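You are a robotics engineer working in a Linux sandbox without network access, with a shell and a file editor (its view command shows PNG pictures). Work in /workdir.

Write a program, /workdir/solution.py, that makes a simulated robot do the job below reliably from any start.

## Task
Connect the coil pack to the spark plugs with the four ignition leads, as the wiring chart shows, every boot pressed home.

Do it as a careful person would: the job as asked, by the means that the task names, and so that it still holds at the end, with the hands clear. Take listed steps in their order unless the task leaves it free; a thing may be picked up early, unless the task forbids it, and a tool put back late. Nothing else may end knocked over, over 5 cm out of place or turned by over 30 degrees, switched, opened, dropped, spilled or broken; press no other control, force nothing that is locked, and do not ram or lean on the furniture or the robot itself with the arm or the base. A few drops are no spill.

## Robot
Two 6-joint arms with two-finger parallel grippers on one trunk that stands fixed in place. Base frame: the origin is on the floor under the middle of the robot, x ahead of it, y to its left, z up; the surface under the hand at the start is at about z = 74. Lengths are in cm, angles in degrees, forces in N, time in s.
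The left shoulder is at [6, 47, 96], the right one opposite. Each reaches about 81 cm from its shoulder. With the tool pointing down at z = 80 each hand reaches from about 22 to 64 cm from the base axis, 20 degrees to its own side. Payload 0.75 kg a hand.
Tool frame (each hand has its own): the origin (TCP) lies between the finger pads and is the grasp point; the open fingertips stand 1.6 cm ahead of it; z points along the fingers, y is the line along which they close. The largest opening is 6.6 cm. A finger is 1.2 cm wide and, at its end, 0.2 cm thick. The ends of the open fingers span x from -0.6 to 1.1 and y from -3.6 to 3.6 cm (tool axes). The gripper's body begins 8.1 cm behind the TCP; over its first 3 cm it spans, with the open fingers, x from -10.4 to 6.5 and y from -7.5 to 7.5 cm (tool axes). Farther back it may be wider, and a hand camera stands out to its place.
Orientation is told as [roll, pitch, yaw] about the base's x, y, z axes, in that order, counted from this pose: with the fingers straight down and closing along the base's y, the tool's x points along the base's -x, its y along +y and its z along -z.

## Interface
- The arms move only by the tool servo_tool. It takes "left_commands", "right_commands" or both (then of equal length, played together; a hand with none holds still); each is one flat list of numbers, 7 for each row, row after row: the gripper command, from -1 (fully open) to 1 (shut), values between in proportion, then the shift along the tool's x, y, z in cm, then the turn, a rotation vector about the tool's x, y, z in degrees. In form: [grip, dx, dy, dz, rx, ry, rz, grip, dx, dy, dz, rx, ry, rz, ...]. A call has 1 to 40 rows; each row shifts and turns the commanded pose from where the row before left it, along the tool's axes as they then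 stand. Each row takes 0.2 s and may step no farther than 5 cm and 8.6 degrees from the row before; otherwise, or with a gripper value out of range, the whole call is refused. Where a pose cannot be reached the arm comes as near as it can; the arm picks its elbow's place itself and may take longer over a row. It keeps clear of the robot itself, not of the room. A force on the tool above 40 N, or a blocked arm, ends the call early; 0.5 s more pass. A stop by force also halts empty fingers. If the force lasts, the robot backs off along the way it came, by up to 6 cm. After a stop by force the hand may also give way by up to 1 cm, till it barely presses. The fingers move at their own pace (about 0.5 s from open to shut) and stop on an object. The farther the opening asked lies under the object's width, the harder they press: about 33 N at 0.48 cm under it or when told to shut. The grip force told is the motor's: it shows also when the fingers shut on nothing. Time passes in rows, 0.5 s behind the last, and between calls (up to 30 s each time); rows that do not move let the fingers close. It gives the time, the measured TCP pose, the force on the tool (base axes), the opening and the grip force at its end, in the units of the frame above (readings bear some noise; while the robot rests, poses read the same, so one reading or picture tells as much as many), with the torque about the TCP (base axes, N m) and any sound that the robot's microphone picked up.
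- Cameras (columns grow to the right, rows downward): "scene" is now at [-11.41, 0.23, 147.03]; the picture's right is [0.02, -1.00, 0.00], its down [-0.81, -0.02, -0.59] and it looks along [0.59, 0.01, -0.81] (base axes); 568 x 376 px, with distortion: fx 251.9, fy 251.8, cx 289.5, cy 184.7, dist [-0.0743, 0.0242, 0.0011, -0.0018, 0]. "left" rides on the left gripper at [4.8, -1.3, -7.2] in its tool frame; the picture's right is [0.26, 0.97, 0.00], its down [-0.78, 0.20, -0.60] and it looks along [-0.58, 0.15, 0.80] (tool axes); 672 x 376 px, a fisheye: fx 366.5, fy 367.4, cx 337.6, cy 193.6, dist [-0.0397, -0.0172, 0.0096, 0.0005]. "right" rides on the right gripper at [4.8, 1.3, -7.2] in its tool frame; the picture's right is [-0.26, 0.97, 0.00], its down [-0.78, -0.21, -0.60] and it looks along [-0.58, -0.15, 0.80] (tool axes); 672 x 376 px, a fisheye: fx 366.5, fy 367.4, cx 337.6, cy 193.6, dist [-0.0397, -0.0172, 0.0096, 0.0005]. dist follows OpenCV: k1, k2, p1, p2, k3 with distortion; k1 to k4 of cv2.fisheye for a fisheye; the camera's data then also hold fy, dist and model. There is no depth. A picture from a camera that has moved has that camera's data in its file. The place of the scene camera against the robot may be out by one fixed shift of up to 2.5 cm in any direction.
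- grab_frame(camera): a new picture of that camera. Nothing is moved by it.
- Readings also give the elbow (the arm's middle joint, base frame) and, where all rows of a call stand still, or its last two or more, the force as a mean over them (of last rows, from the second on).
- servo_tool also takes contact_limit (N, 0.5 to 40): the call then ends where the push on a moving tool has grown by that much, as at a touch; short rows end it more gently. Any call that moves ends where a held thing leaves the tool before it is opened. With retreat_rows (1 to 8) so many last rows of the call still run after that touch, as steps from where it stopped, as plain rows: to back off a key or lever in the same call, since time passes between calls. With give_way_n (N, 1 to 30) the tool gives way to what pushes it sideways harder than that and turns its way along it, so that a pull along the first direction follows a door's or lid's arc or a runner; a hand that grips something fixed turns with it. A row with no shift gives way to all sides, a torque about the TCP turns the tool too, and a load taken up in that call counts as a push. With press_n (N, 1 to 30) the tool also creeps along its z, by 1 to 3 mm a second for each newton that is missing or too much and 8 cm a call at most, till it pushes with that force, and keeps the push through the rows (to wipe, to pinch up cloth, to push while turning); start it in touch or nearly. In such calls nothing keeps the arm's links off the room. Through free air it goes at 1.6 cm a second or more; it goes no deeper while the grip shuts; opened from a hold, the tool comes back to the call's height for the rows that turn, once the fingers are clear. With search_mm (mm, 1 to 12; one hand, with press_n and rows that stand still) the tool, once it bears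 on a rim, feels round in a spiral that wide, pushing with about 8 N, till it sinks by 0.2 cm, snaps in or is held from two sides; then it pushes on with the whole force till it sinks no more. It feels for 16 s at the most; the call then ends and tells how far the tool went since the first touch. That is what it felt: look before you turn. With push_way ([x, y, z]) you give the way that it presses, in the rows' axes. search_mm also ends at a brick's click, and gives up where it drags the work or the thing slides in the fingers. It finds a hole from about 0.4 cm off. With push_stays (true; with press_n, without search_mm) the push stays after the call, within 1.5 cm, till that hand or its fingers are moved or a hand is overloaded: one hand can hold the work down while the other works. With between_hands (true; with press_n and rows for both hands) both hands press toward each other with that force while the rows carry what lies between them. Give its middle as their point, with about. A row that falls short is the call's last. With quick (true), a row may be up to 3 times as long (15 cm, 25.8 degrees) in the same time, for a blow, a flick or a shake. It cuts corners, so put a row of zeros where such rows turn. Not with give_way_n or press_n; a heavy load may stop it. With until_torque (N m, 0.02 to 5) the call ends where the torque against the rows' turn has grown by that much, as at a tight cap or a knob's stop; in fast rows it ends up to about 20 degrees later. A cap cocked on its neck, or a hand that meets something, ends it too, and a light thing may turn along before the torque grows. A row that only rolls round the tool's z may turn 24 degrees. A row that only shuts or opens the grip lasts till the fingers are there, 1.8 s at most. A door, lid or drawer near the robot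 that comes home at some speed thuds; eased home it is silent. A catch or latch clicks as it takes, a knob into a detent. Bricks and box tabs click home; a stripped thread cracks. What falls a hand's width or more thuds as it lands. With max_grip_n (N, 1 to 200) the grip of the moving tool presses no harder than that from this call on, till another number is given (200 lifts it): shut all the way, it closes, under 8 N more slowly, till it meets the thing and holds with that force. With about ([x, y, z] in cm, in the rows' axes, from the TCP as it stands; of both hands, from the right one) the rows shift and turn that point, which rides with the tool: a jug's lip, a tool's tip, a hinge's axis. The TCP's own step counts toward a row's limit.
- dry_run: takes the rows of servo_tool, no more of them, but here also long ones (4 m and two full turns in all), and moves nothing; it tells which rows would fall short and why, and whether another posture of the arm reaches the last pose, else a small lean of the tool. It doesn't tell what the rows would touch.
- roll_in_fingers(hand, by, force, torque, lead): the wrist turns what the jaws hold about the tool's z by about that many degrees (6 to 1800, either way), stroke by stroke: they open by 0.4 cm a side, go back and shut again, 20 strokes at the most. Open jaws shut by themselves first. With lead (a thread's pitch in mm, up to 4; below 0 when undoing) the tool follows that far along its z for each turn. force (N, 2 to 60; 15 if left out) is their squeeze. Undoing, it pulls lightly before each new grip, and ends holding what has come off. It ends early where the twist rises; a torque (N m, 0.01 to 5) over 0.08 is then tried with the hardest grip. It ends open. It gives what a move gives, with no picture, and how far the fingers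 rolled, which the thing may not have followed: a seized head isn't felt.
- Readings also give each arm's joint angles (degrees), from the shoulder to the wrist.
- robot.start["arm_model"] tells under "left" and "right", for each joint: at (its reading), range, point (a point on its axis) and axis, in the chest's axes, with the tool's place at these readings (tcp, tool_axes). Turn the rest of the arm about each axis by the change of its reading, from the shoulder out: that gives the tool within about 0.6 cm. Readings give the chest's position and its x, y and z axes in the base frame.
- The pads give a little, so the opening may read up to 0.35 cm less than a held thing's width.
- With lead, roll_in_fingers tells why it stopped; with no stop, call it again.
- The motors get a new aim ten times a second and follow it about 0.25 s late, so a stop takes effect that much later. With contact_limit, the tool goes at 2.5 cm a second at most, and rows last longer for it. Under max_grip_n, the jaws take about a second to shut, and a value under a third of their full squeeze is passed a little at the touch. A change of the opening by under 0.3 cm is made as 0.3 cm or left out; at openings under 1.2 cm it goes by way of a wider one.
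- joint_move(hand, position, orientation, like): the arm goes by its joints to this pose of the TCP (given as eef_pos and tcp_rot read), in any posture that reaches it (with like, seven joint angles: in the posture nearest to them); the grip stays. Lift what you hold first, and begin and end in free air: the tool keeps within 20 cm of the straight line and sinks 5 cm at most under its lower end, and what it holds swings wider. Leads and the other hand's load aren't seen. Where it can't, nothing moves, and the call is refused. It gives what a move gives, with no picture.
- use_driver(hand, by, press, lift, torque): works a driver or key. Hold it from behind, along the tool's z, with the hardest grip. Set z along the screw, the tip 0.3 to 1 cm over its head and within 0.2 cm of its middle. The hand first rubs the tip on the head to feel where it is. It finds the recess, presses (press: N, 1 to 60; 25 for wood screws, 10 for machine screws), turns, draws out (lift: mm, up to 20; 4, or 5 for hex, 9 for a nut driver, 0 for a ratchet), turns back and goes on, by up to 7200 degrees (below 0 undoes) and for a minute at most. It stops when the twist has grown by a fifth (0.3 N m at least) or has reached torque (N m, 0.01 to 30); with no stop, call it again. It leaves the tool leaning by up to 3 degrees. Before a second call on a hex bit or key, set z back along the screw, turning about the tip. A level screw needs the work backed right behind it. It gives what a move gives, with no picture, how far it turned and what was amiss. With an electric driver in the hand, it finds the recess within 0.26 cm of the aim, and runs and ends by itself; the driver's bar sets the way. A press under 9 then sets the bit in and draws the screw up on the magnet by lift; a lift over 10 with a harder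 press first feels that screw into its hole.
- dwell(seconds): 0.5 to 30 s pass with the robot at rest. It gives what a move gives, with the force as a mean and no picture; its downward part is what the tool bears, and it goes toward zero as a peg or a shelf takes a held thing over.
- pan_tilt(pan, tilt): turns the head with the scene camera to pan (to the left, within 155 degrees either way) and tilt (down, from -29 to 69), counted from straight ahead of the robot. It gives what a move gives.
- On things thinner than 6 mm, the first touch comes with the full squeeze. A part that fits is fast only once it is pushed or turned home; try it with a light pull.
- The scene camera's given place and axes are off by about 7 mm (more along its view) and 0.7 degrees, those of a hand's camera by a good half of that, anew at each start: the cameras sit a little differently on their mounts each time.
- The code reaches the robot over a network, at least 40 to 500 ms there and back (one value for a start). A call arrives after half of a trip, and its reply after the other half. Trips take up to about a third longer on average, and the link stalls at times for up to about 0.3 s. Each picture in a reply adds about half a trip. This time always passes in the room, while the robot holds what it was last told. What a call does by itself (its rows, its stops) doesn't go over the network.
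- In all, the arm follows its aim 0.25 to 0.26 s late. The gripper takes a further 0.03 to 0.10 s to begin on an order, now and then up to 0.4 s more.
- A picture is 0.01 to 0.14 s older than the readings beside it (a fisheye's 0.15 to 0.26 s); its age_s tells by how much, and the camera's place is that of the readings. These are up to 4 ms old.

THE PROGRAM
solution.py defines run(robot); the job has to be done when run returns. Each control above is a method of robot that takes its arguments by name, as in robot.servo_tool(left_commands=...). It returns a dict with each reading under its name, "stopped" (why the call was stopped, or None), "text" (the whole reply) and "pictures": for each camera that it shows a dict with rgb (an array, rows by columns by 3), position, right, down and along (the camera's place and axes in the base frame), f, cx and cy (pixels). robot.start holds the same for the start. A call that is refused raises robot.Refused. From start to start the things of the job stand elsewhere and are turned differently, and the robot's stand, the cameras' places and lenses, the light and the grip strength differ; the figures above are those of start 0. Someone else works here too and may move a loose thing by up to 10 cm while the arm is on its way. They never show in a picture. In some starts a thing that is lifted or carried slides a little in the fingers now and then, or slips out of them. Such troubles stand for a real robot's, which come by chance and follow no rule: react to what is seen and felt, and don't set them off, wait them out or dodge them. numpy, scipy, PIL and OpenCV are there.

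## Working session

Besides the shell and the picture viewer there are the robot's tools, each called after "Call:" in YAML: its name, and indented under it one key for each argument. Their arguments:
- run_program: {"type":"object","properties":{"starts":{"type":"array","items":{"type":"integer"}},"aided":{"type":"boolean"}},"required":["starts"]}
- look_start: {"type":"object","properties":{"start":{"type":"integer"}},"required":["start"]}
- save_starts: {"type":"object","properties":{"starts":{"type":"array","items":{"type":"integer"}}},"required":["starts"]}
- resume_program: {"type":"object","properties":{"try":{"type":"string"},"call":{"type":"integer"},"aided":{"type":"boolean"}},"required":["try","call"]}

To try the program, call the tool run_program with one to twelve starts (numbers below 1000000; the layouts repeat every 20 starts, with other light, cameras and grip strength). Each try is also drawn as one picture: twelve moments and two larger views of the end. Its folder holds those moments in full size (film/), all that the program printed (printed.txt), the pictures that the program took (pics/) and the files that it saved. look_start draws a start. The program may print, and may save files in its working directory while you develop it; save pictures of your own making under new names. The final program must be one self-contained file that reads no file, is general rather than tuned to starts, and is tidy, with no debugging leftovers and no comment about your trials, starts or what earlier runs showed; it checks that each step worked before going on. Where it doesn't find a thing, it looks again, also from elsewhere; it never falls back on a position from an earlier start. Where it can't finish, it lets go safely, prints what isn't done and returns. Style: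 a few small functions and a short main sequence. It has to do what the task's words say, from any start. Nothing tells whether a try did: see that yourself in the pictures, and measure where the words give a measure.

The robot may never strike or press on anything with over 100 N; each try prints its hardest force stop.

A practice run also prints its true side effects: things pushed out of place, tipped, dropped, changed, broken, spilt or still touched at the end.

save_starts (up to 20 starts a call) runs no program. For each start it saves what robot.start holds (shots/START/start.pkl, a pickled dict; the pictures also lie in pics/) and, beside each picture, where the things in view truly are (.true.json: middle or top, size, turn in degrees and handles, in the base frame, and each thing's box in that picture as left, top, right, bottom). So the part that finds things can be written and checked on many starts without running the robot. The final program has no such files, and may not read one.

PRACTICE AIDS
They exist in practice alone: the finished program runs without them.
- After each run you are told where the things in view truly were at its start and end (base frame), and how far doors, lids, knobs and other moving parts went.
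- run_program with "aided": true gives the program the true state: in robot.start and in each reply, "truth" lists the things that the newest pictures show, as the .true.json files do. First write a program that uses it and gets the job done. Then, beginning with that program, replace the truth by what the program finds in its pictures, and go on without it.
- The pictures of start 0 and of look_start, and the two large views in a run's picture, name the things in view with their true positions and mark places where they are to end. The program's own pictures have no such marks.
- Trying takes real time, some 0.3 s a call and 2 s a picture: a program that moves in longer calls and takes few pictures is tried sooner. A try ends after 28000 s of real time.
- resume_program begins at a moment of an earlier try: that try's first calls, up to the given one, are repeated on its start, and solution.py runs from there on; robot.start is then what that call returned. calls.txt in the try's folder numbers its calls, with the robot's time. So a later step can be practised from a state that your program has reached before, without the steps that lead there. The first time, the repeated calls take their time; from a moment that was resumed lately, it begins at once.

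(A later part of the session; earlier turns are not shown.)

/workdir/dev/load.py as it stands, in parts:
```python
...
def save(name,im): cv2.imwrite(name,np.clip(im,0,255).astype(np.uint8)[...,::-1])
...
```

View /workdir/tmp/a.png

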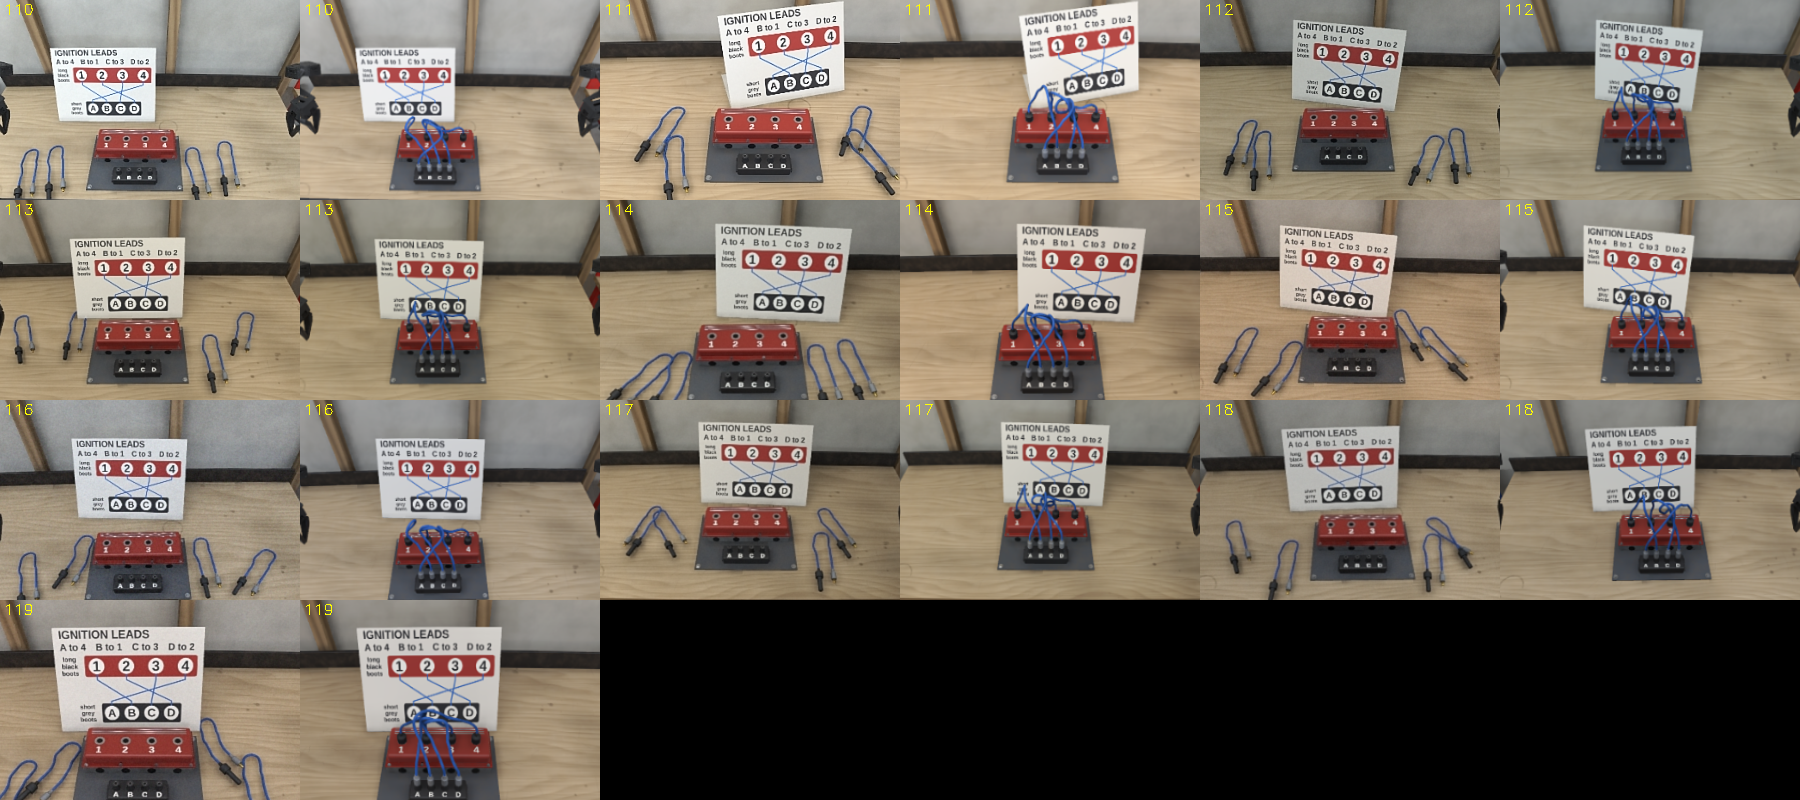

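View /workdir/runs/071_start113/film.png

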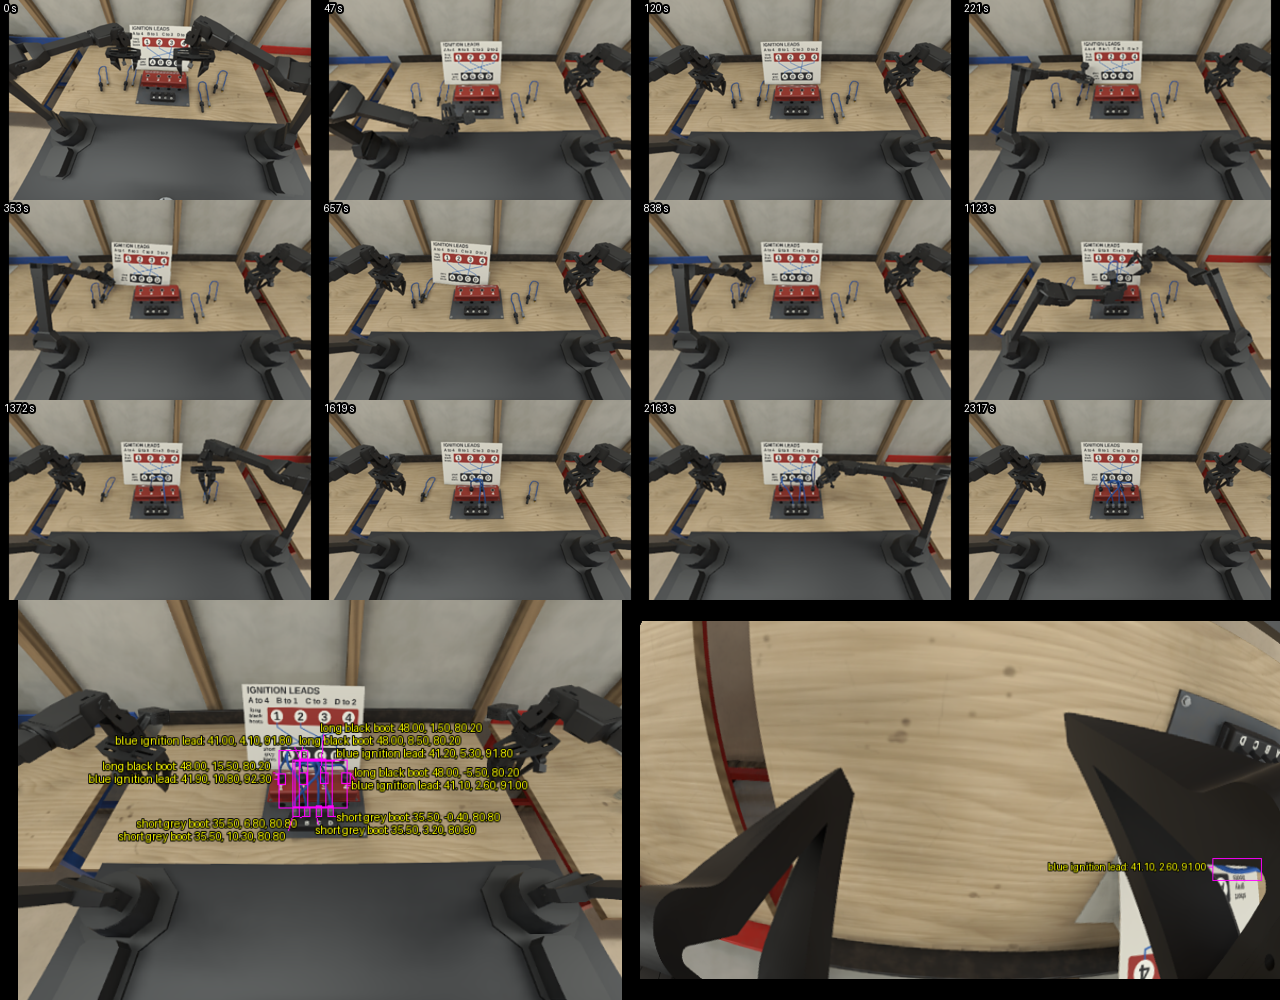

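```bash
cd /workdir && cmp solution.py runs/071_start119/solution.py && echo same && wc -l solution.py src/*.py && ls -la --time-style=full-iso runs | tail -25 && ls dev old
```

```text
same
  1816 solution.py
   199 src/10_geometry.py
   199 src/20_engine.py
   244 src/25_leads.py
   198 src/30_arm.py
   271 src/40_room.py
   294 src/50_hand.py
    81 src/55_snag.py
   318 src/60_job.py
    12 src/90_main.py
  3632 total
drwxr-xr-x   4 agent agent 4096 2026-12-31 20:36:04.936112623 +0000 063_start4
drwxr-xr-x   4 agent agent 4096 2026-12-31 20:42:55.588127632 +0000 064_start4
drwxr-xr-x   4 agent agent 4096 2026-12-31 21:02:49.864171282 +0000 065_start4
drwxr-xr-x   4 agent agent 4096 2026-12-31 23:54:00.936546681 +0000 066_start100
drwxr-xr-x   4 agent agent 4096 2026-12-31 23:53:56.288546511 +0000 066_start101
drwxr-xr-x   4 agent agent 4096 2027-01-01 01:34:26.944766927 +0000 066_start102
drwxr-xr-x   4 agent agent 4096 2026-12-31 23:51:28.784541120 +0000 066_start103
drwxr-xr-x   4 agent agent 4096 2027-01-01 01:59:36.660822106 +0000 068_start102
drwxr-xr-x   4 agent agent 4096 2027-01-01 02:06:40.000837578 +0000 069_start102
drwxr-xr-x   4 agent agent 4096 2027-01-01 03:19:52.940998137 +0000 070_start104
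drwxr-xr-x   4 agent agent 4096 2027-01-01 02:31:27.376891941 +0000 070_start105
drwxr-xr-x   4 agent agent 4096 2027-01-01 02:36:59.584904083 +0000 070_start106
drwxr-xr-x   4 agent agent 4096 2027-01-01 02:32:44.328894753 +0000 070_start107
drwxr-xr-x   4 agent agent 4096 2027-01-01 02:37:24.744905002 +0000 070_start108
drwxr-xr-x   4 agent agent 4096 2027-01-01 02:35:08.292900015 +0000 070_start109
drwxr-xr-x   4 agent agent 4096 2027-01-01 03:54:08.653073271 +0000 071_start110
drwxr-xr-x   4 agent agent 4096 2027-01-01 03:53:33.277071978 +0000 071_start111
drwxr-xr-x   4 agent agent 4096 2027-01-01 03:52:13.653069068 +0000 071_start112
drwxr-xr-x   4 agent agent 4096 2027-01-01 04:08:35.793104965 +0000 071_start113
drwxr-xr-x   4 agent agent 4096 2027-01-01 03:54:51.245074828 +0000 071_start114
drwxr-xr-x   4 agent agent 4096 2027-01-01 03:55:21.697075941 +0000 071_start115
drwxr-xr-x   4 agent agent 4096 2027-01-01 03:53:11.173071171 +0000 071_start116
drwxr-xr-x   4 agent agent 4096 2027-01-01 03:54:51.857074850 +0000 071_start117
drwxr-xr-x   4 agent agent 4096 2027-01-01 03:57:43.837081136 +0000 071_start118
drwxr-xr-x   4 agent agent 4096 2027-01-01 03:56:12.045077781 +0000 071_start119
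dev:
_p.py
aid.py
base0.py
build.sh
clean.py
ed.py
exp.py
exp1.py
exp10.py
exp11.py
exp12.py
exp2.py
exp3.py
exp4.py
exp5.py
exp6.py
exp7.py
exp8.py
exp9.py
fake.py
full.py
hooks.py
lift.py
lift2.py
load.py
mkstate.py
part.py
part.sh
press.py
pull.py
spy.py
sweep.py

old:
src1
src10
src2
src3
src4
src5
src6
src7
src8
src9
```

Call:
run_program:
  starts: [120,121,122,123,124,125,126,127,128,129]
  aided: false

```text
start 120: the program ran to its end; ended at 1829 s after 866 calls; force stops 0; side effects: none; picture: runs/072_start120/film.png
truly, at the start (base frame, cm): blue ignition lead middle [43.3, 34.2, 74.8]; long black boot middle [32.1, 41.9, 75.3], turned -114.0 degrees; short grey boot middle [31.6, 36.1, 74.9], turned -112.0 degrees; blue ignition lead middle [42.9, 29.6, 74.8]; long black boot middle [29.6, 31.4, 75.3], turned -87.0 degrees; short grey boot middle [31.4, 26.8, 74.8], turned -88.0 degrees; blue ignition lead middle [43.0, -22.0, 74.6]; long black boot middle [29.5, -23.5, 75.3], turned -74.0 degrees; short grey boot middle [32.7, -27.6, 74.8], turned -74.0 degrees; blue ignition lead middle [35.9, -32.2, 74.6]; long black boot middle [22.7, -29.2, 75.3], turned -93.0 degrees; short grey boot middle [24.4, -34.1, 74.8], turned -93.0 degrees; wiring chart middle [62.4, -4.7, 87.3], turned -92.0 degrees
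truly, at the end (base frame, cm): blue ignition lead middle [36.2, -0.2, 92.1]; long black boot middle [43.0, 3.5, 80.2], turned -109.0 degrees; short grey boot middle [30.5, -5.4, 80.8], turned -110.0 degrees; blue ignition lead middle [36.7, 6.1, 92.1]; long black boot middle [43.0, 10.5, 80.2], turned 157.0 degrees; short grey boot middle [30.5, 1.8, 80.8], turned 105.0 degrees; blue ignition lead middle [35.8, -2.5, 90.9]; long black boot middle [43.0, -10.5, 80.2], turned 9.0 degrees; short grey boot middle [30.5, 5.4, 80.8], turned -105.0 degrees; blue ignition lead middle [36.1, -0.6, 91.6]; long black boot middle [43.0, -3.5, 80.2], turned 16.0 degrees; short grey boot middle [30.5, -1.8, 80.8], turned 28.0 degrees

start 121: the program ran to its end; ended at 1497 s after 707 calls; force stops 0; side effects: none; picture: runs/072_start121/film.png
truly, at the start (base frame, cm): blue ignition lead middle [58.3, 25.9, 74.6]; long black boot middle [45.0, 28.3, 75.3], turned -90.0 degrees; short grey boot middle [46.9, 23.5, 74.8], turned -90.0 degrees; blue ignition lead middle [44.1, 14.8, 74.6]; long black boot middle [31.7, 18.7, 75.3], turned -107.0 degrees; short grey boot middle [32.1, 13.5, 74.8], turned -107.0 degrees; blue ignition lead middle [43.9, -30.1, 74.6]; long black boot middle [30.3, -29.4, 75.3], turned -83.0 degrees; short grey boot middle [32.8, -33.9, 74.8], turned -83.0 degrees; blue ignition lead middle [53.0, -42.6, 74.6]; long black boot middle [40.1, -38.3, 75.3], turned -99.0 degrees; short grey boot middle [41.3, -43.3, 74.8], turned -99.0 degrees; wiring chart middle [75.9, -15.5, 87.3], turned -99.0 degrees
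truly, at the end (base frame, cm): blue ignition lead middle [46.8, 1.0, 92.3]; long black boot middle [53.0, 5.5, 80.2], turned -161.0 degrees; short grey boot middle [40.5, -3.2, 80.8], turned 121.0 degrees; blue ignition lead middle [46.4, -4.0, 92.0]; long black boot middle [53.0, -1.5, 80.2], turned -101.0 degrees; short grey boot middle [40.5, -10.4, 80.8], turned -113.0 degrees; blue ignition lead middle [46.2, -5.8, 91.8]; long black boot middle [53.0, -8.5, 80.2], turned -25.0 degrees; short grey boot middle [40.5, -6.8, 80.8], turned -132.0 degrees; blue ignition lead middle [46.1, -7.2, 91.0]; long black boot middle [53.0, -15.5, 80.2], turned -31.0 degrees; short grey boot middle [40.5, 0.4, 80.8], turned -132.0 degrees
Setback: the short grey boot is not in sight

start 122: the program ran to its end; ended at 2714 s after 1304 calls; force stops 3, the hardest at 40 N; side effects: none; picture: runs/072_start122/film.png
truly, at the start (base frame, cm): blue ignition lead middle [52.0, 30.6, 74.6]; long black boot middle [38.6, 28.5, 75.3], turned -71.0 degrees; short grey boot middle [41.9, 24.6, 74.8], turned -71.0 degrees; blue ignition lead middle [46.2, 11.1, 74.5]; long black boot middle [34.6, 17.4, 75.3], turned -114.0 degrees; short grey boot middle [34.3, 12.2, 74.8], turned -115.0 degrees; blue ignition lead middle [46.2, -32.0, 74.6]; long black boot middle [32.8, -34.1, 75.3], turned -71.0 degrees; short grey boot middle [36.2, -37.9, 74.8], turned -72.0 degrees; blue ignition lead middle [51.6, -46.2, 74.6]; long black boot middle [38.0, -46.5, 75.3], turned -78.0 degrees; short grey boot middle [40.8, -50.9, 74.8], turned -79.0 degrees; wiring chart middle [70.5, -7.4, 87.3], turned -81.0 degrees
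truly, at the end (base frame, cm): blue ignition lead middle [41.3, -9.3, 92.0]; long black boot middle [48.0, -6.5, 80.2], turned -119.0 degrees; short grey boot middle [35.5, -15.4, 80.8], turned -102.0 degrees; blue ignition lead middle [42.7, -4.5, 92.3]; long black boot middle [48.0, 0.5, 80.2], turned -167.0 degrees; short grey boot middle [35.5, -8.2, 80.8], turned 180.0 degrees; blue ignition lead middle [41.8, -14.1, 89.8]; long black boot middle [48.0, -20.5, 80.2], turned 10.0 degrees; short grey boot middle [35.5, -4.6, 80.8], turned -91.0 degrees; blue ignition lead middle [40.1, -12.7, 91.0]; long black boot middle [48.0, -13.5, 80.2], turned 18.0 degrees; short grey boot middle [35.5, -11.8, 80.8], turned -114.0 degrees
Setback: the right arm was stopped (stopped in row 40 (right hand): the arm was blocked; the commanded pose is now the measured one)
Setback: the right arm was stopped (stopped in row 9 (right hand): the force on the tool passed its limit at 40 N (the readings are from after the stop); the commanded pose is now the measured one)
Setback: the right arm was stopped (stopped in row 9 (right hand): the force on the tool passed its limit at 40 N (the readings are from after the stop); the commanded pose is now the measured one)
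Setback: the right arm was stopped (stopped in row 25 (right hand): the force on the tool passed its limit at 40 N (the readings are from after the stop); the commanded pose is now the measured one)
Setback: the short grey boot is not in sight
Setback: the right hand has no room to plug in the short grey boot
Setback: the piece of cable is not seen where it was
Setback: the short grey boot is not in sight
Setback: the short grey boot is not in sight

start 123: the program ran to its end; ended at 1631 s after 748 calls; force stops 0; side effects: none; picture: runs/072_start123/film.png
truly, at the start (base frame, cm): blue ignition lead middle [48.5, 39.7, 74.6]; long black boot middle [38.7, 49.0, 75.3], turned -123.0 degrees; short grey boot middle [37.6, 44.0, 74.8], turned -124.0 degrees; blue ignition lead middle [43.8, 29.7, 74.6]; long black boot middle [30.3, 30.3, 75.3], turned -82.0 degrees; short grey boot middle [32.8, 25.8, 74.8], turned -83.0 degrees; blue ignition lead middle [41.2, -25.6, 74.6]; long black boot middle [31.1, -16.5, 75.3], turned -122.0 degrees; short grey boot middle [30.2, -21.6, 74.8], turned -122.0 degrees; blue ignition lead middle [47.3, -40.3, 74.6]; long black boot middle [36.3, -32.4, 75.3], turned -116.0 degrees; short grey boot middle [36.0, -37.5, 74.8], turned -116.0 degrees; wiring chart middle [71.4, 13.1, 87.3], turned -102.0 degrees
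truly, at the end (base frame, cm): blue ignition lead middle [41.5, 11.7, 91.8]; long black boot middle [48.0, 15.5, 80.2], turned 155.0 degrees; short grey boot middle [35.5, 6.8, 80.8], turned 62.0 degrees; blue ignition lead middle [41.4, 5.4, 92.2]; long black boot middle [48.0, 8.5, 80.2], turned -108.0 degrees; short grey boot middle [35.5, -0.4, 80.8], turned -112.0 degrees; blue ignition lead middle [40.8, 3.8, 91.6]; long black boot middle [48.0, 1.5, 80.2], turned -9.0 degrees; short grey boot middle [35.5, 3.2, 80.8], turned -105.0 degrees; blue ignition lead middle [41.1, 2.6, 91.0]; long black boot middle [48.0, -5.5, 80.2], turned -28.0 degrees; short grey boot middle [35.5, 10.4, 80.8], turned -114.0 degrees
Setback: the left hand has no room to plug in the long black boot

start 124: the program ran to its end; ended at 4960 s after 2205 calls; force stops 0; side effects: none; picture: runs/072_start124/film.png
truly, at the start (base frame, cm): blue ignition lead middle [57.9, 30.0, 74.6]; long black boot middle [44.9, 33.8, 75.3], turned -96.0 degrees; short grey boot middle [46.3, 28.8, 74.8], turned -96.0 degrees; blue ignition lead middle [59.2, 18.0, 74.6]; long black boot middle [45.9, 20.8, 75.3], turned -92.0 degrees; short grey boot middle [47.6, 16.0, 74.8], turned -92.0 degrees; blue ignition lead middle [57.4, -31.1, 74.8]; long black boot middle [44.3, -27.9, 75.3], turned -94.0 degrees; short grey boot middle [45.8, -32.8, 74.8], turned -93.0 degrees; blue ignition lead middle [45.3, -45.7, 74.6]; long black boot middle [32.3, -42.1, 75.3], turned -95.0 degrees; short grey boot middle [33.7, -47.0, 74.8], turned -95.0 degrees
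truly, at the end (base frame, cm): blue ignition lead middle [46.5, -6.3, 92.3]; long black boot middle [53.0, -1.5, 80.2], turned -114.0 degrees; short grey boot middle [40.5, -10.4, 80.8], turned -109.0 degrees; blue ignition lead middle [46.4, 1.0, 92.4]; long black boot middle [53.0, 5.5, 80.2], turned -157.0 degrees; short grey boot middle [40.5, -3.2, 80.8], turned 142.0 degrees; blue ignition lead middle [59.8, -37.9, 74.9]; long black boot middle [51.3, -45.9, 75.1], turned -49.0 degrees; short grey boot middle [52.3, -48.5, 74.9], turned -36.0 degrees; blue ignition lead middle [46.3, -6.9, 92.3]; long black boot middle [53.0, -8.5, 80.2], turned -18.0 degrees; short grey boot middle [40.5, -6.8, 80.8], turned -122.0 degrees
Setback: a lead is caught in the chart, and lifting it would tip the chart over
Setback: a lead is caught in the chart, and lifting it would tip the chart over
Setback: a lead is caught in the chart, and lifting it would tip the chart over
Setback: a lead is caught in the chart, and lifting it would tip the chart over
Setback: a lead is caught in the chart, and lifting it would tip the chart over
Setback: a lead is caught in the chart, and lifting it would tip the chart over
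Setback: a lead is caught in the chart, and lifting it would tip the chart over
Setback: a lead is caught in the chart, and lifting it would tip the chart over
Setback: a lead is caught in the chart, and lifting it would tip the chart over
Setback: a lead is caught in the chart, and lifting it would tip the chart over
Setback: a lead is caught in the chart, and lifting it would tip the chart over
Setback: a lead is caught in the chart, and lifting it would tip the chart over
Setback: a lead is caught in the chart, and lifting it would tip the chart over
Setback: a lead is caught in the chart, and lifting it would tip the chart over
Setback: a lead is caught in the chart, and lifting it would tip the chart over
Setback: a lead is caught in the chart, and lifting it would tip the chart over
Not done: the lead from tower A to plug 4.

start 125: the program ran to its end; ended at 1574 s after 690 calls; force stops 0; side effects: none; picture: runs/072_start125/film.png
truly, at the start (base frame, cm): blue ignition lead middle [44.2, 41.0, 74.6]; long black boot middle [30.6, 41.7, 75.3], turned -83.0 degrees; short grey boot middle [33.1, 37.2, 74.8], turned -83.0 degrees; blue ignition lead middle [49.3, 33.0, 74.6]; long black boot middle [36.7, 28.1, 75.3], turned -59.0 degrees; short grey boot middle [40.8, 24.9, 74.8], turned -59.0 degrees; blue ignition lead middle [52.8, -24.7, 74.6]; long black boot middle [39.5, -21.7, 75.3], turned -92.0 degrees; short grey boot middle [41.2, -26.6, 74.8], turned -93.0 degrees; blue ignition lead middle [56.3, -39.7, 74.6]; long black boot middle [43.6, -34.7, 75.3], turned -101.0 degrees; short grey boot middle [44.5, -39.8, 74.8], turned -102.0 degrees
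truly, at the end (base frame, cm): blue ignition lead middle [47.0, 5.6, 92.4]; long black boot middle [53.0, 10.5, 80.2], turned -164.0 degrees; short grey boot middle [40.5, 1.8, 80.8], turned 148.0 degrees; blue ignition lead middle [46.3, 0.4, 92.2]; long black boot middle [53.0, 3.5, 80.2], turned -103.0 degrees; short grey boot middle [40.5, -5.4, 80.8], turned -102.0 degrees; blue ignition lead middle [46.1, -2.5, 91.1]; long black boot middle [53.0, -10.5, 80.2], turned -35.0 degrees; short grey boot middle [40.5, 5.4, 80.8], turned -116.0 degrees; blue ignition lead middle [45.8, -1.3, 91.7]; long black boot middle [53.0, -3.5, 80.2], turned -11.0 degrees; short grey boot middle [40.5, -1.8, 80.8], turned -96.0 degrees

start 126: the program ran to its end; ended at 2120 s after 898 calls; force stops 1, the hardest at 40 N; side effects: none; picture: runs/072_start126/film.png
truly, at the start (base frame, cm): blue ignition lead middle [41.4, 31.1, 74.6]; long black boot middle [27.9, 30.8, 75.3], turned -78.0 degrees; short grey boot middle [30.7, 26.5, 74.8], turned -79.0 degrees; blue ignition lead middle [46.0, 19.4, 74.6]; long black boot middle [32.8, 22.2, 75.3], turned -91.0 degrees; short grey boot middle [34.5, 17.3, 74.8], turned -92.0 degrees; blue ignition lead middle [37.7, -32.8, 75.0]; long black boot middle [25.0, -27.9, 75.2], turned -101.0 degrees; short grey boot middle [26.2, -32.1, 74.9], turned -106.0 degrees; blue ignition lead middle [42.1, -38.0, 74.8]; long black boot middle [31.0, -45.7, 75.3], turned -46.0 degrees; short grey boot middle [35.4, -47.4, 74.8], turned -48.0 degrees; wiring chart middle [67.7, 3.9, 87.3], turned -83.0 degrees
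truly, at the end (base frame, cm): blue ignition lead middle [36.7, 1.0, 92.4]; long black boot middle [43.0, 5.5, 80.2], turned -154.0 degrees; short grey boot middle [30.5, -3.2, 80.8], turned 131.0 degrees; blue ignition lead middle [37.1, -5.6, 92.0]; long black boot middle [43.0, -1.5, 80.2], turned -109.0 degrees; short grey boot middle [30.5, -10.4, 80.8], turned -106.0 degrees; blue ignition lead middle [35.0, -8.0, 90.4]; long black boot middle [43.0, -15.5, 80.2], turned 18.0 degrees; short grey boot middle [30.5, 0.4, 80.8], turned -124.0 degrees; blue ignition lead middle [36.7, -6.2, 92.3]; long black boot middle [43.0, -8.5, 80.2], turned -33.0 degrees; short grey boot middle [30.5, -6.8, 80.8], turned -170.0 degrees
Setback: the right arm was stopped (stopped in row 7 (right hand): the force on the tool passed its limit at 40 N (the readings are from after the stop); the commanded pose is now the measured one)

start 127: the program ran to its end; ended at 1571 s after 704 calls; force stops 0; side effects: none; picture: runs/072_start127/film.png
truly, at the start (base frame, cm): blue ignition lead middle [47.7, 41.2, 74.6]; long black boot middle [34.2, 40.5, 75.3], turned -77.0 degrees; short grey boot middle [37.1, 36.2, 74.8], turned -77.0 degrees; blue ignition lead middle [44.7, 27.0, 74.6]; long black boot middle [31.4, 29.4, 75.3], turned -90.0 degrees; short grey boot middle [33.3, 24.6, 74.8], turned -90.0 degrees; blue ignition lead middle [45.5, -24.6, 74.6]; long black boot middle [32.3, -22.0, 75.3], turned -90.0 degrees; short grey boot middle [33.9, -27.0, 74.8], turned -90.0 degrees; blue ignition lead middle [48.1, -34.3, 74.6]; long black boot middle [34.4, -34.8, 75.3], turned -78.0 degrees; short grey boot middle [37.5, -38.9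, 74.8], turned -79.0 degrees; wiring chart middle [67.8, -1.9, 87.3], turned -101.0 degrees
truly, at the end (base frame, cm): blue ignition lead middle [36.1, 4.5, 92.2]; long black boot middle [43.0, 8.5, 80.2], turned -111.0 degrees; short grey boot middle [30.5, -0.4, 80.8], turned -103.0 degrees; blue ignition lead middle [37.0, 10.3, 92.2]; long black boot middle [43.0, 15.5, 80.2], turned 146.0 degrees; short grey boot middle [30.5, 6.8, 80.8], turned 144.0 degrees; blue ignition lead middle [36.0, 4.3, 91.6]; long black boot middle [43.0, 1.5, 80.2], turned 14.0 degrees; short grey boot middle [30.5, 3.2, 80.8], turned 30.0 degrees; blue ignition lead middle [35.6, 2.2, 90.7]; long black boot middle [43.0, -5.5, 80.2], turned 19.0 degrees; short grey boot middle [30.5, 10.4, 80.8], turned -81.0 degrees

start 128: the program ran to its end; ended at 1504 s after 663 calls; force stops 0; side effects: none; picture: runs/072_start128/film.png
truly, at the start (base frame, cm): blue ignition lead middle [39.5, 50.8, 74.6]; long black boot middle [27.2, 45.0, 75.3], turned -55.0 degrees; short grey boot middle [31.6, 42.2, 74.8], turned -55.0 degrees; blue ignition lead middle [47.3, 26.5, 74.6]; long black boot middle [34.5, 30.8, 75.3], turned -98.0 degrees; short grey boot middle [35.5, 25.7, 74.8], turned -99.0 degrees; blue ignition lead middle [41.9, -21.4, 74.6]; long black boot middle [28.7, -18.1, 75.3], turned -94.0 degrees; short grey boot middle [30.3, -23.0, 74.8], turned -94.0 degrees; blue ignition lead middle [36.3, -40.0, 74.6]; long black boot middle [25.7, -31.5, 75.3], turned -119.0 degrees; short grey boot middle [25.1, -36.6, 74.8], turned -119.0 degrees
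truly, at the end (base frame, cm): blue ignition lead middle [42.1, 10.4, 92.3]; long black boot middle [48.0, 15.5, 80.2], turned 159.0 degrees; short grey boot middle [35.5, 6.8, 80.8], turned 146.0 degrees; blue ignition lead middle [41.2, 5.3, 91.8]; long black boot middle [48.0, 8.5, 80.2], turned -74.0 degrees; short grey boot middle [35.5, -0.4, 80.8], turned -58.0 degrees; blue ignition lead middle [41.3, 4.2, 91.8]; long black boot middle [48.0, 1.5, 80.2], turned -11.0 degrees; short grey boot middle [35.5, 3.2, 80.8], turned -100.0 degrees; blue ignition lead middle [41.0, 2.7, 90.5]; long black boot middle [48.0, -5.5, 80.2], turned 15.0 degrees; short grey boot middle [35.5, 10.3, 80.8], turned -67.0 degrees

start 129: the program ran to its end; ended at 1493 s after 689 calls; force stops 0; side effects: none; picture: runs/072_start129/film.png
truly, at the start (base frame, cm): blue ignition lead middle [52.2, 29.9, 74.6]; long black boot middle [40.9, 37.4, 75.3], turned -114.0 degrees; short grey boot middle [40.7, 32.3, 74.8], turned -114.0 degrees; blue ignition lead middle [60.6, 21.9, 74.6]; long black boot middle [47.0, 21.4, 75.3], turned -77.0 degrees; short grey boot middle [49.9, 17.1, 74.8], turned -78.0 degrees; blue ignition lead middle [58.2, -30.3, 74.6]; long black boot middle [44.6, -30.3, 75.3], turned -80.0 degrees; short grey boot middle [47.3, -34.7, 74.8], turned -80.0 degrees; blue ignition lead middle [53.4, -39.4, 74.6]; long black boot middle [39.9, -38.6, 75.3], turned -84.0 degrees; short grey boot middle [42.3, -43.1, 74.8], turned -84.0 degrees
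truly, at the end (base frame, cm): blue ignition lead middle [46.3, -4.6, 92.2]; long black boot middle [53.0, -1.5, 80.2], turned -114.0 degrees; short grey boot middle [40.5, -10.4, 80.8], turned -109.0 degrees; blue ignition lead middle [47.1, 0.2, 92.4]; long black boot middle [53.0, 5.5, 80.2], turned -160.0 degrees; short grey boot middle [40.5, -3.2, 80.8], turned 179.0 degrees; blue ignition lead middle [46.1, -7.5, 91.1]; long black boot middle [53.0, -15.5, 80.2], turned -33.0 degrees; short grey boot middle [40.5, 0.3, 80.8], turned -134.0 degrees; blue ignition lead middle [45.7, -6.2, 91.6]; long black boot middle [53.0, -8.5, 80.2], turned -1.0 degrees; short grey boot middle [40.5, -6.8, 80.8], turned -113.0 degrees
```

```bash
cd /workdir && for s in 120 121 122 123 124 125 126 127 128 129; do cmp -s solution.py runs/072_start$s/solution.py && echo "$s same file"; done; ls runs/072_start122 runs/072_start122/film; echo; for s in 120 121 122 123 125 126 127 128 129; do echo "== $s"; cut -c1-200 runs/072_start$s/printed.txt; done; echo; grep -n -i "force on the tool passed\|blocked\|left the\|slip\|thud" runs/072_start12*/calls.txt | cut -c1-260 | head -30
```

```text
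120 same file
121 same file
122 same file
123 same file
124 same file
125 same file
126 same file
127 same file
128 same file
129 same file
runs/072_start122:
calls.txt
film
film.png
pics
printed.txt
solution.py

runs/072_start122/film:
00_0s.png
01_73s.png
02_127s.png
03_288s.png
04_442s.png
05_771s.png
06_924s.png
07_1208s.png
08_1489s.png
09_2053s.png
10_2396s.png
11_2714s.png

== 120
== 121
Setback: the short grey boot is not in sight
== 122
Setback: the right arm was stopped (stopped in row 40 (right hand): the arm was blocked; the commanded pose is now the measured one)
Setback: the right arm was stopped (stopped in row 9 (right hand): the force on the tool passed its limit at 40 N (the readings are from after the stop); the commanded pose is now the measured one)
Setback: the right arm was stopped (stopped in row 9 (right hand): the force on the tool passed its limit at 40 N (the readings are from after the stop); the commanded pose is now the measured one)
Setback: the right arm was stopped (stopped in row 25 (right hand): the force on the tool passed its limit at 40 N (the readings are from after the stop); the commanded pose is now the measured one)
Setback: the short grey boot is not in sight
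Setback: the right hand has no room to plug in the short grey boot
Setback: the piece of cable is not seen where it was
Setback: the short grey boot is not in sight
Setback: the short grey boot is not in sight
== 123
Setback: the left hand has no room to plug in the long black boot
== 125
== 126
Setback: the right arm was stopped (stopped in row 7 (right hand): the force on the tool passed its limit at 40 N (the readings are from after the stop); the commanded pose is now the measured one)
== 127
== 128
== 129
```

View /workdir/runs/072_start122/film.png

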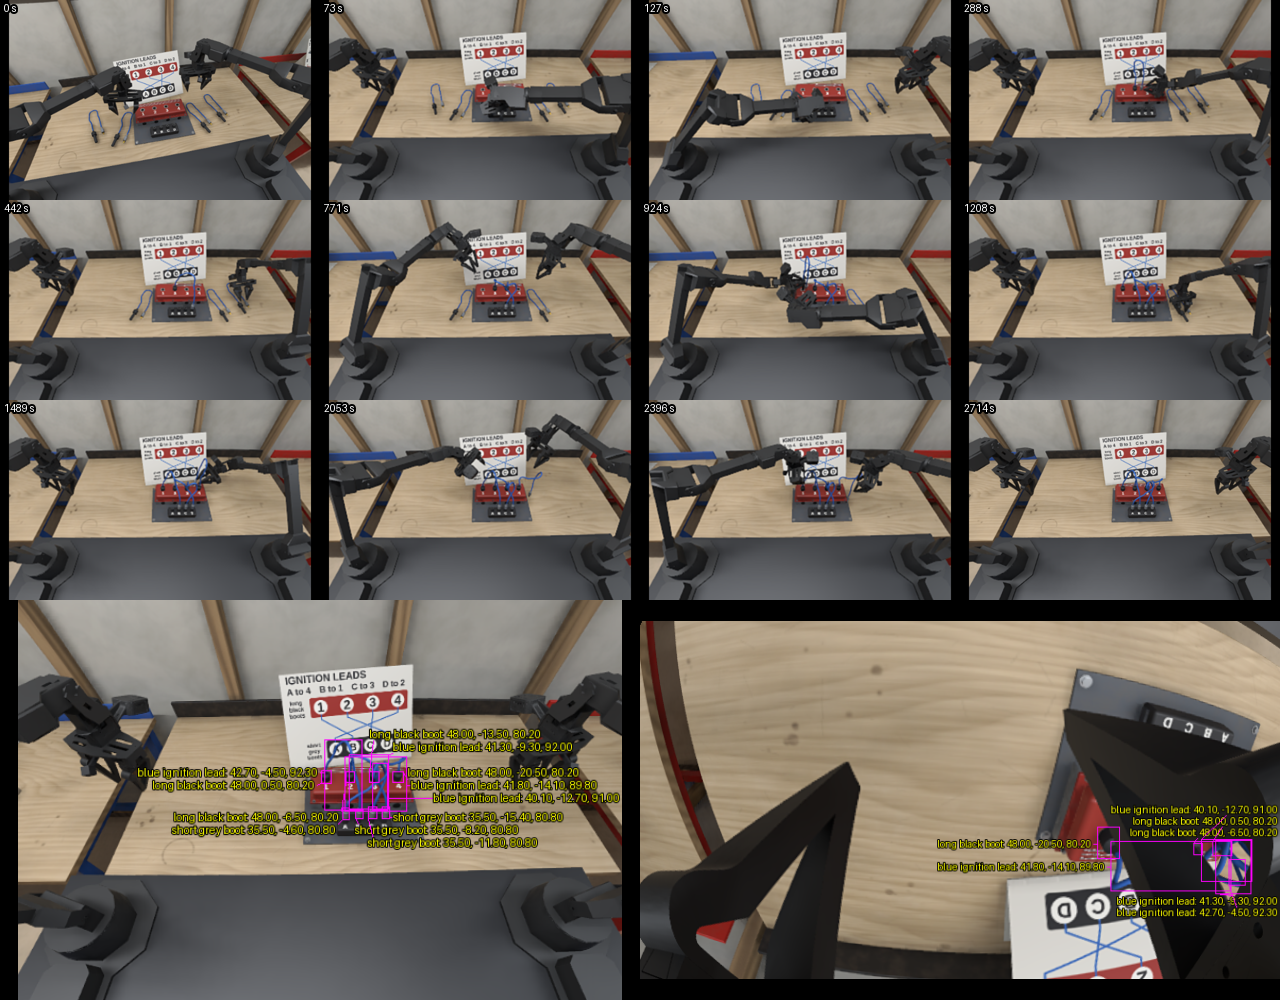

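View /workdir/runs/072_start124/film.png

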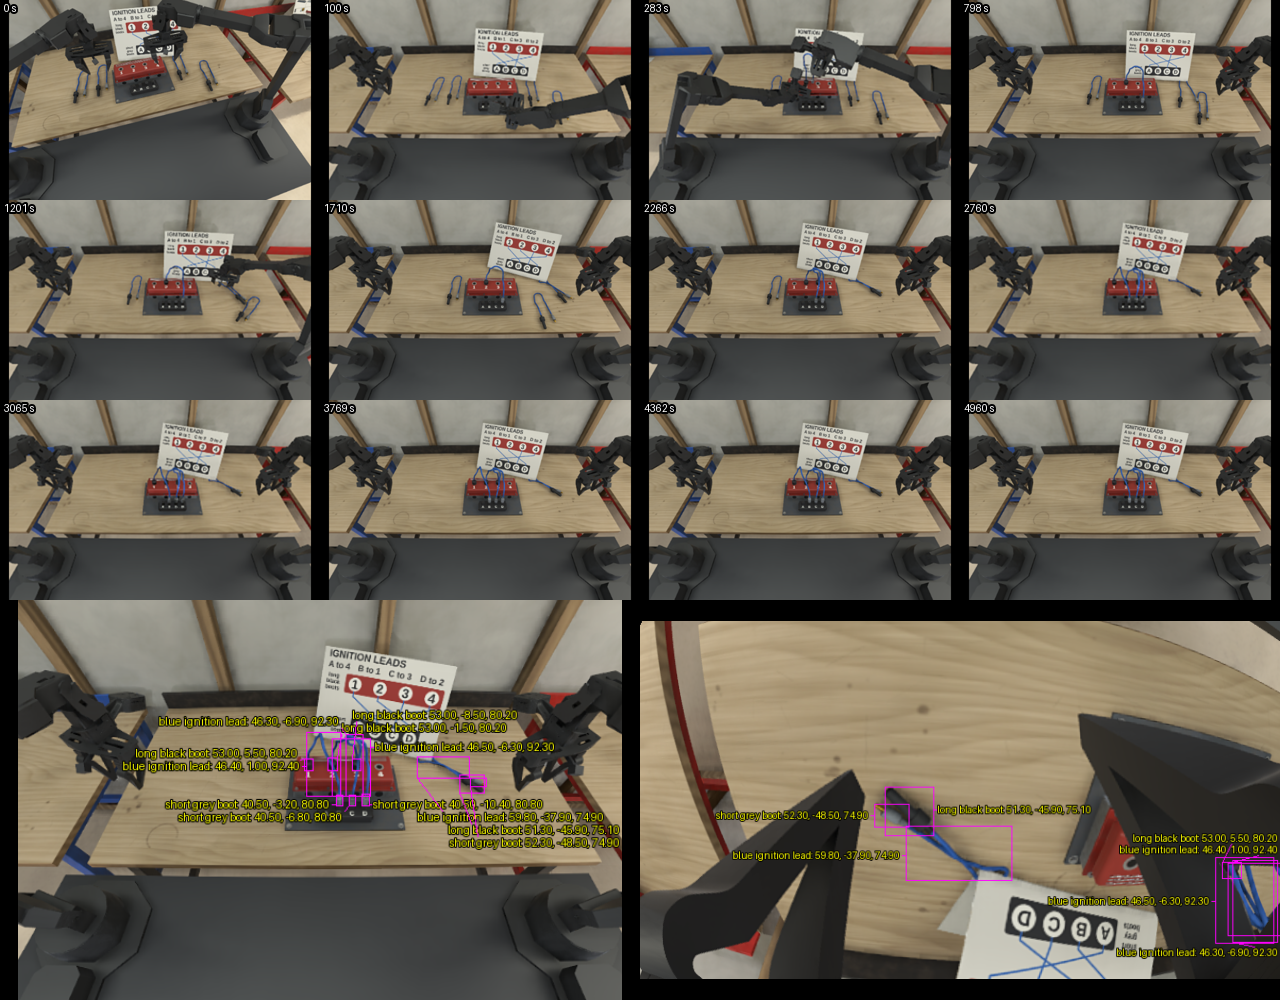

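```bash
cd /workdir && python3 - <<'E'
import glob
from PIL import Image, ImageDraw
S=[120,121,123,125,126,127,128,129]
W,H=568,376
out=Image.new('RGB',(W*3,H*3))
for i,s in enumerate(S):
    f=sorted(glob.glob(f'runs/072_start{s}/film/*.png'))[-1]
    im=Image.open(f).convert('RGB').resize((W,H))
    ImageDraw.Draw(im).text((6,6),str(s),fill=(255,255,0))
    out.paste(im,((i%3)*W,(i//3)*H))
out.save('/tmp/ends_120.png')
E
head -5 runs/072_start122/calls.txt | cut -c1-200; echo; grep -n "Setback(\|raise Setback" solution.py | cut -c1-170
```

```text
1 0.9 s joint_move
2 3.9 s servo_tool
3 4.7 s joint_move
4 6.6 s servo_tool
5 7.8 s pan_tilt
```

View /tmp/ends_120.png

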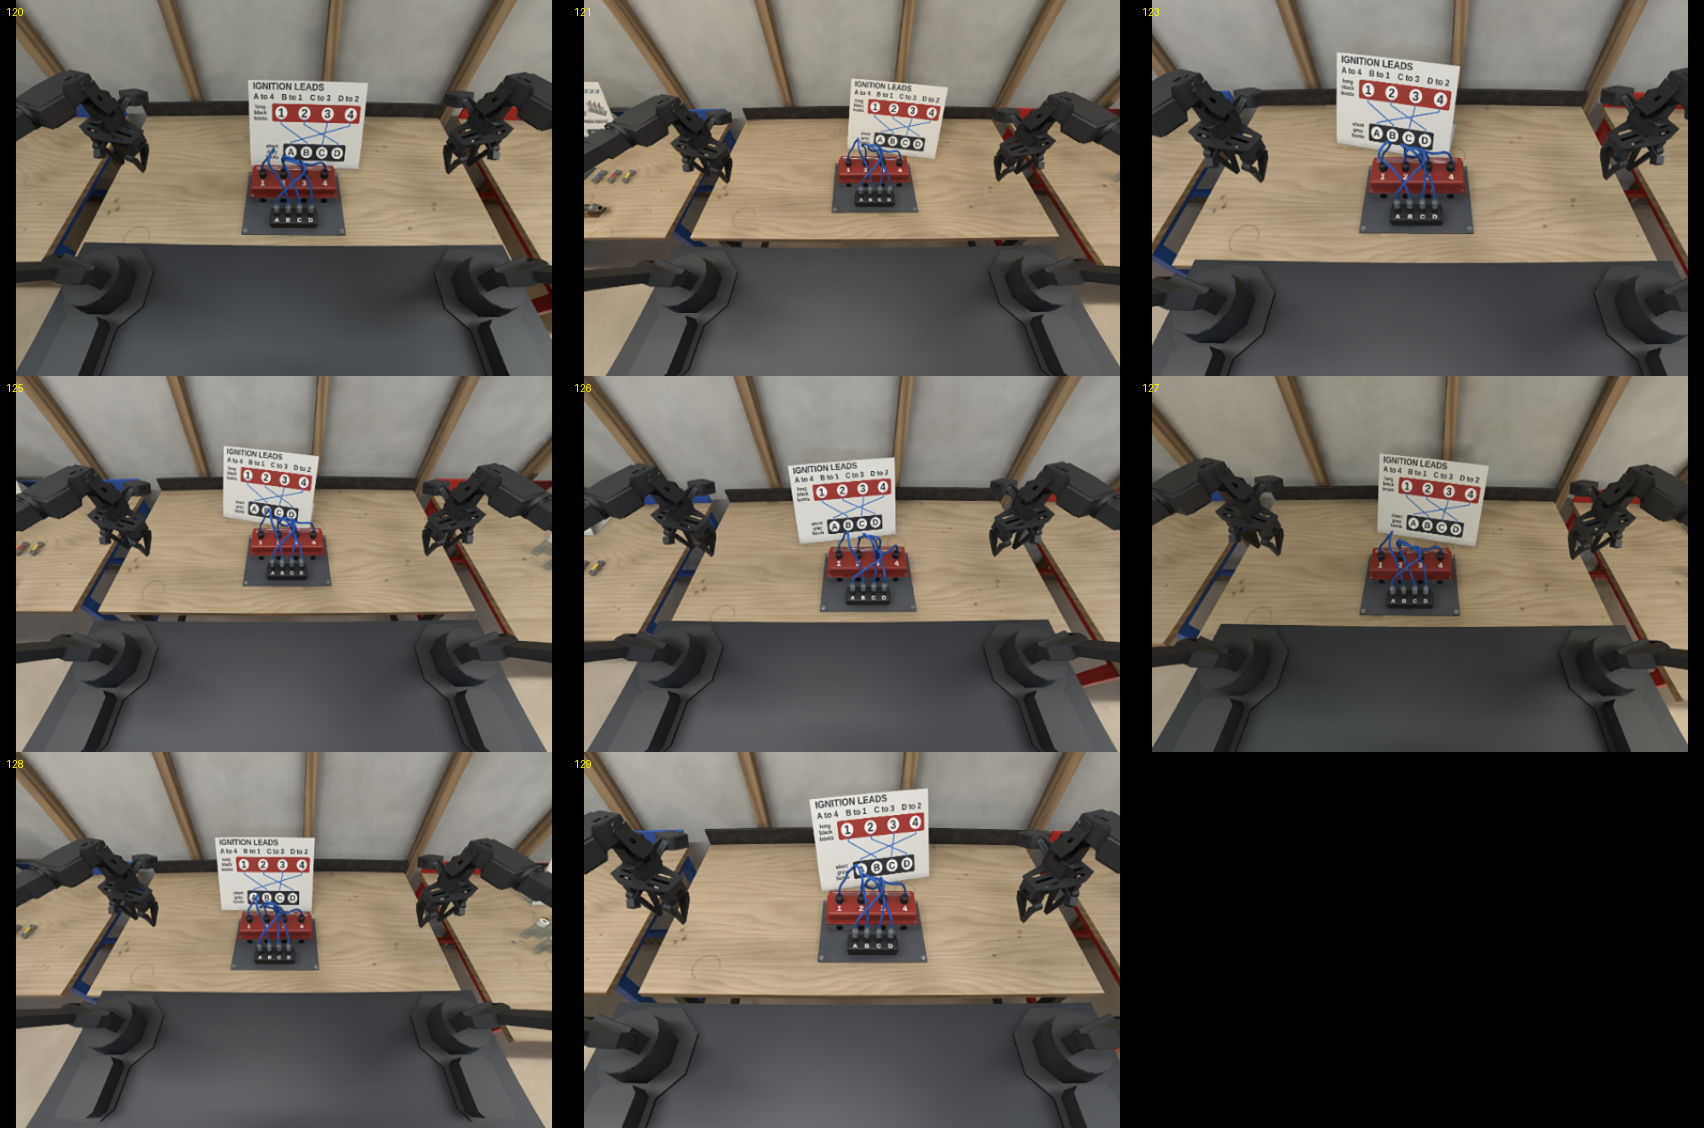

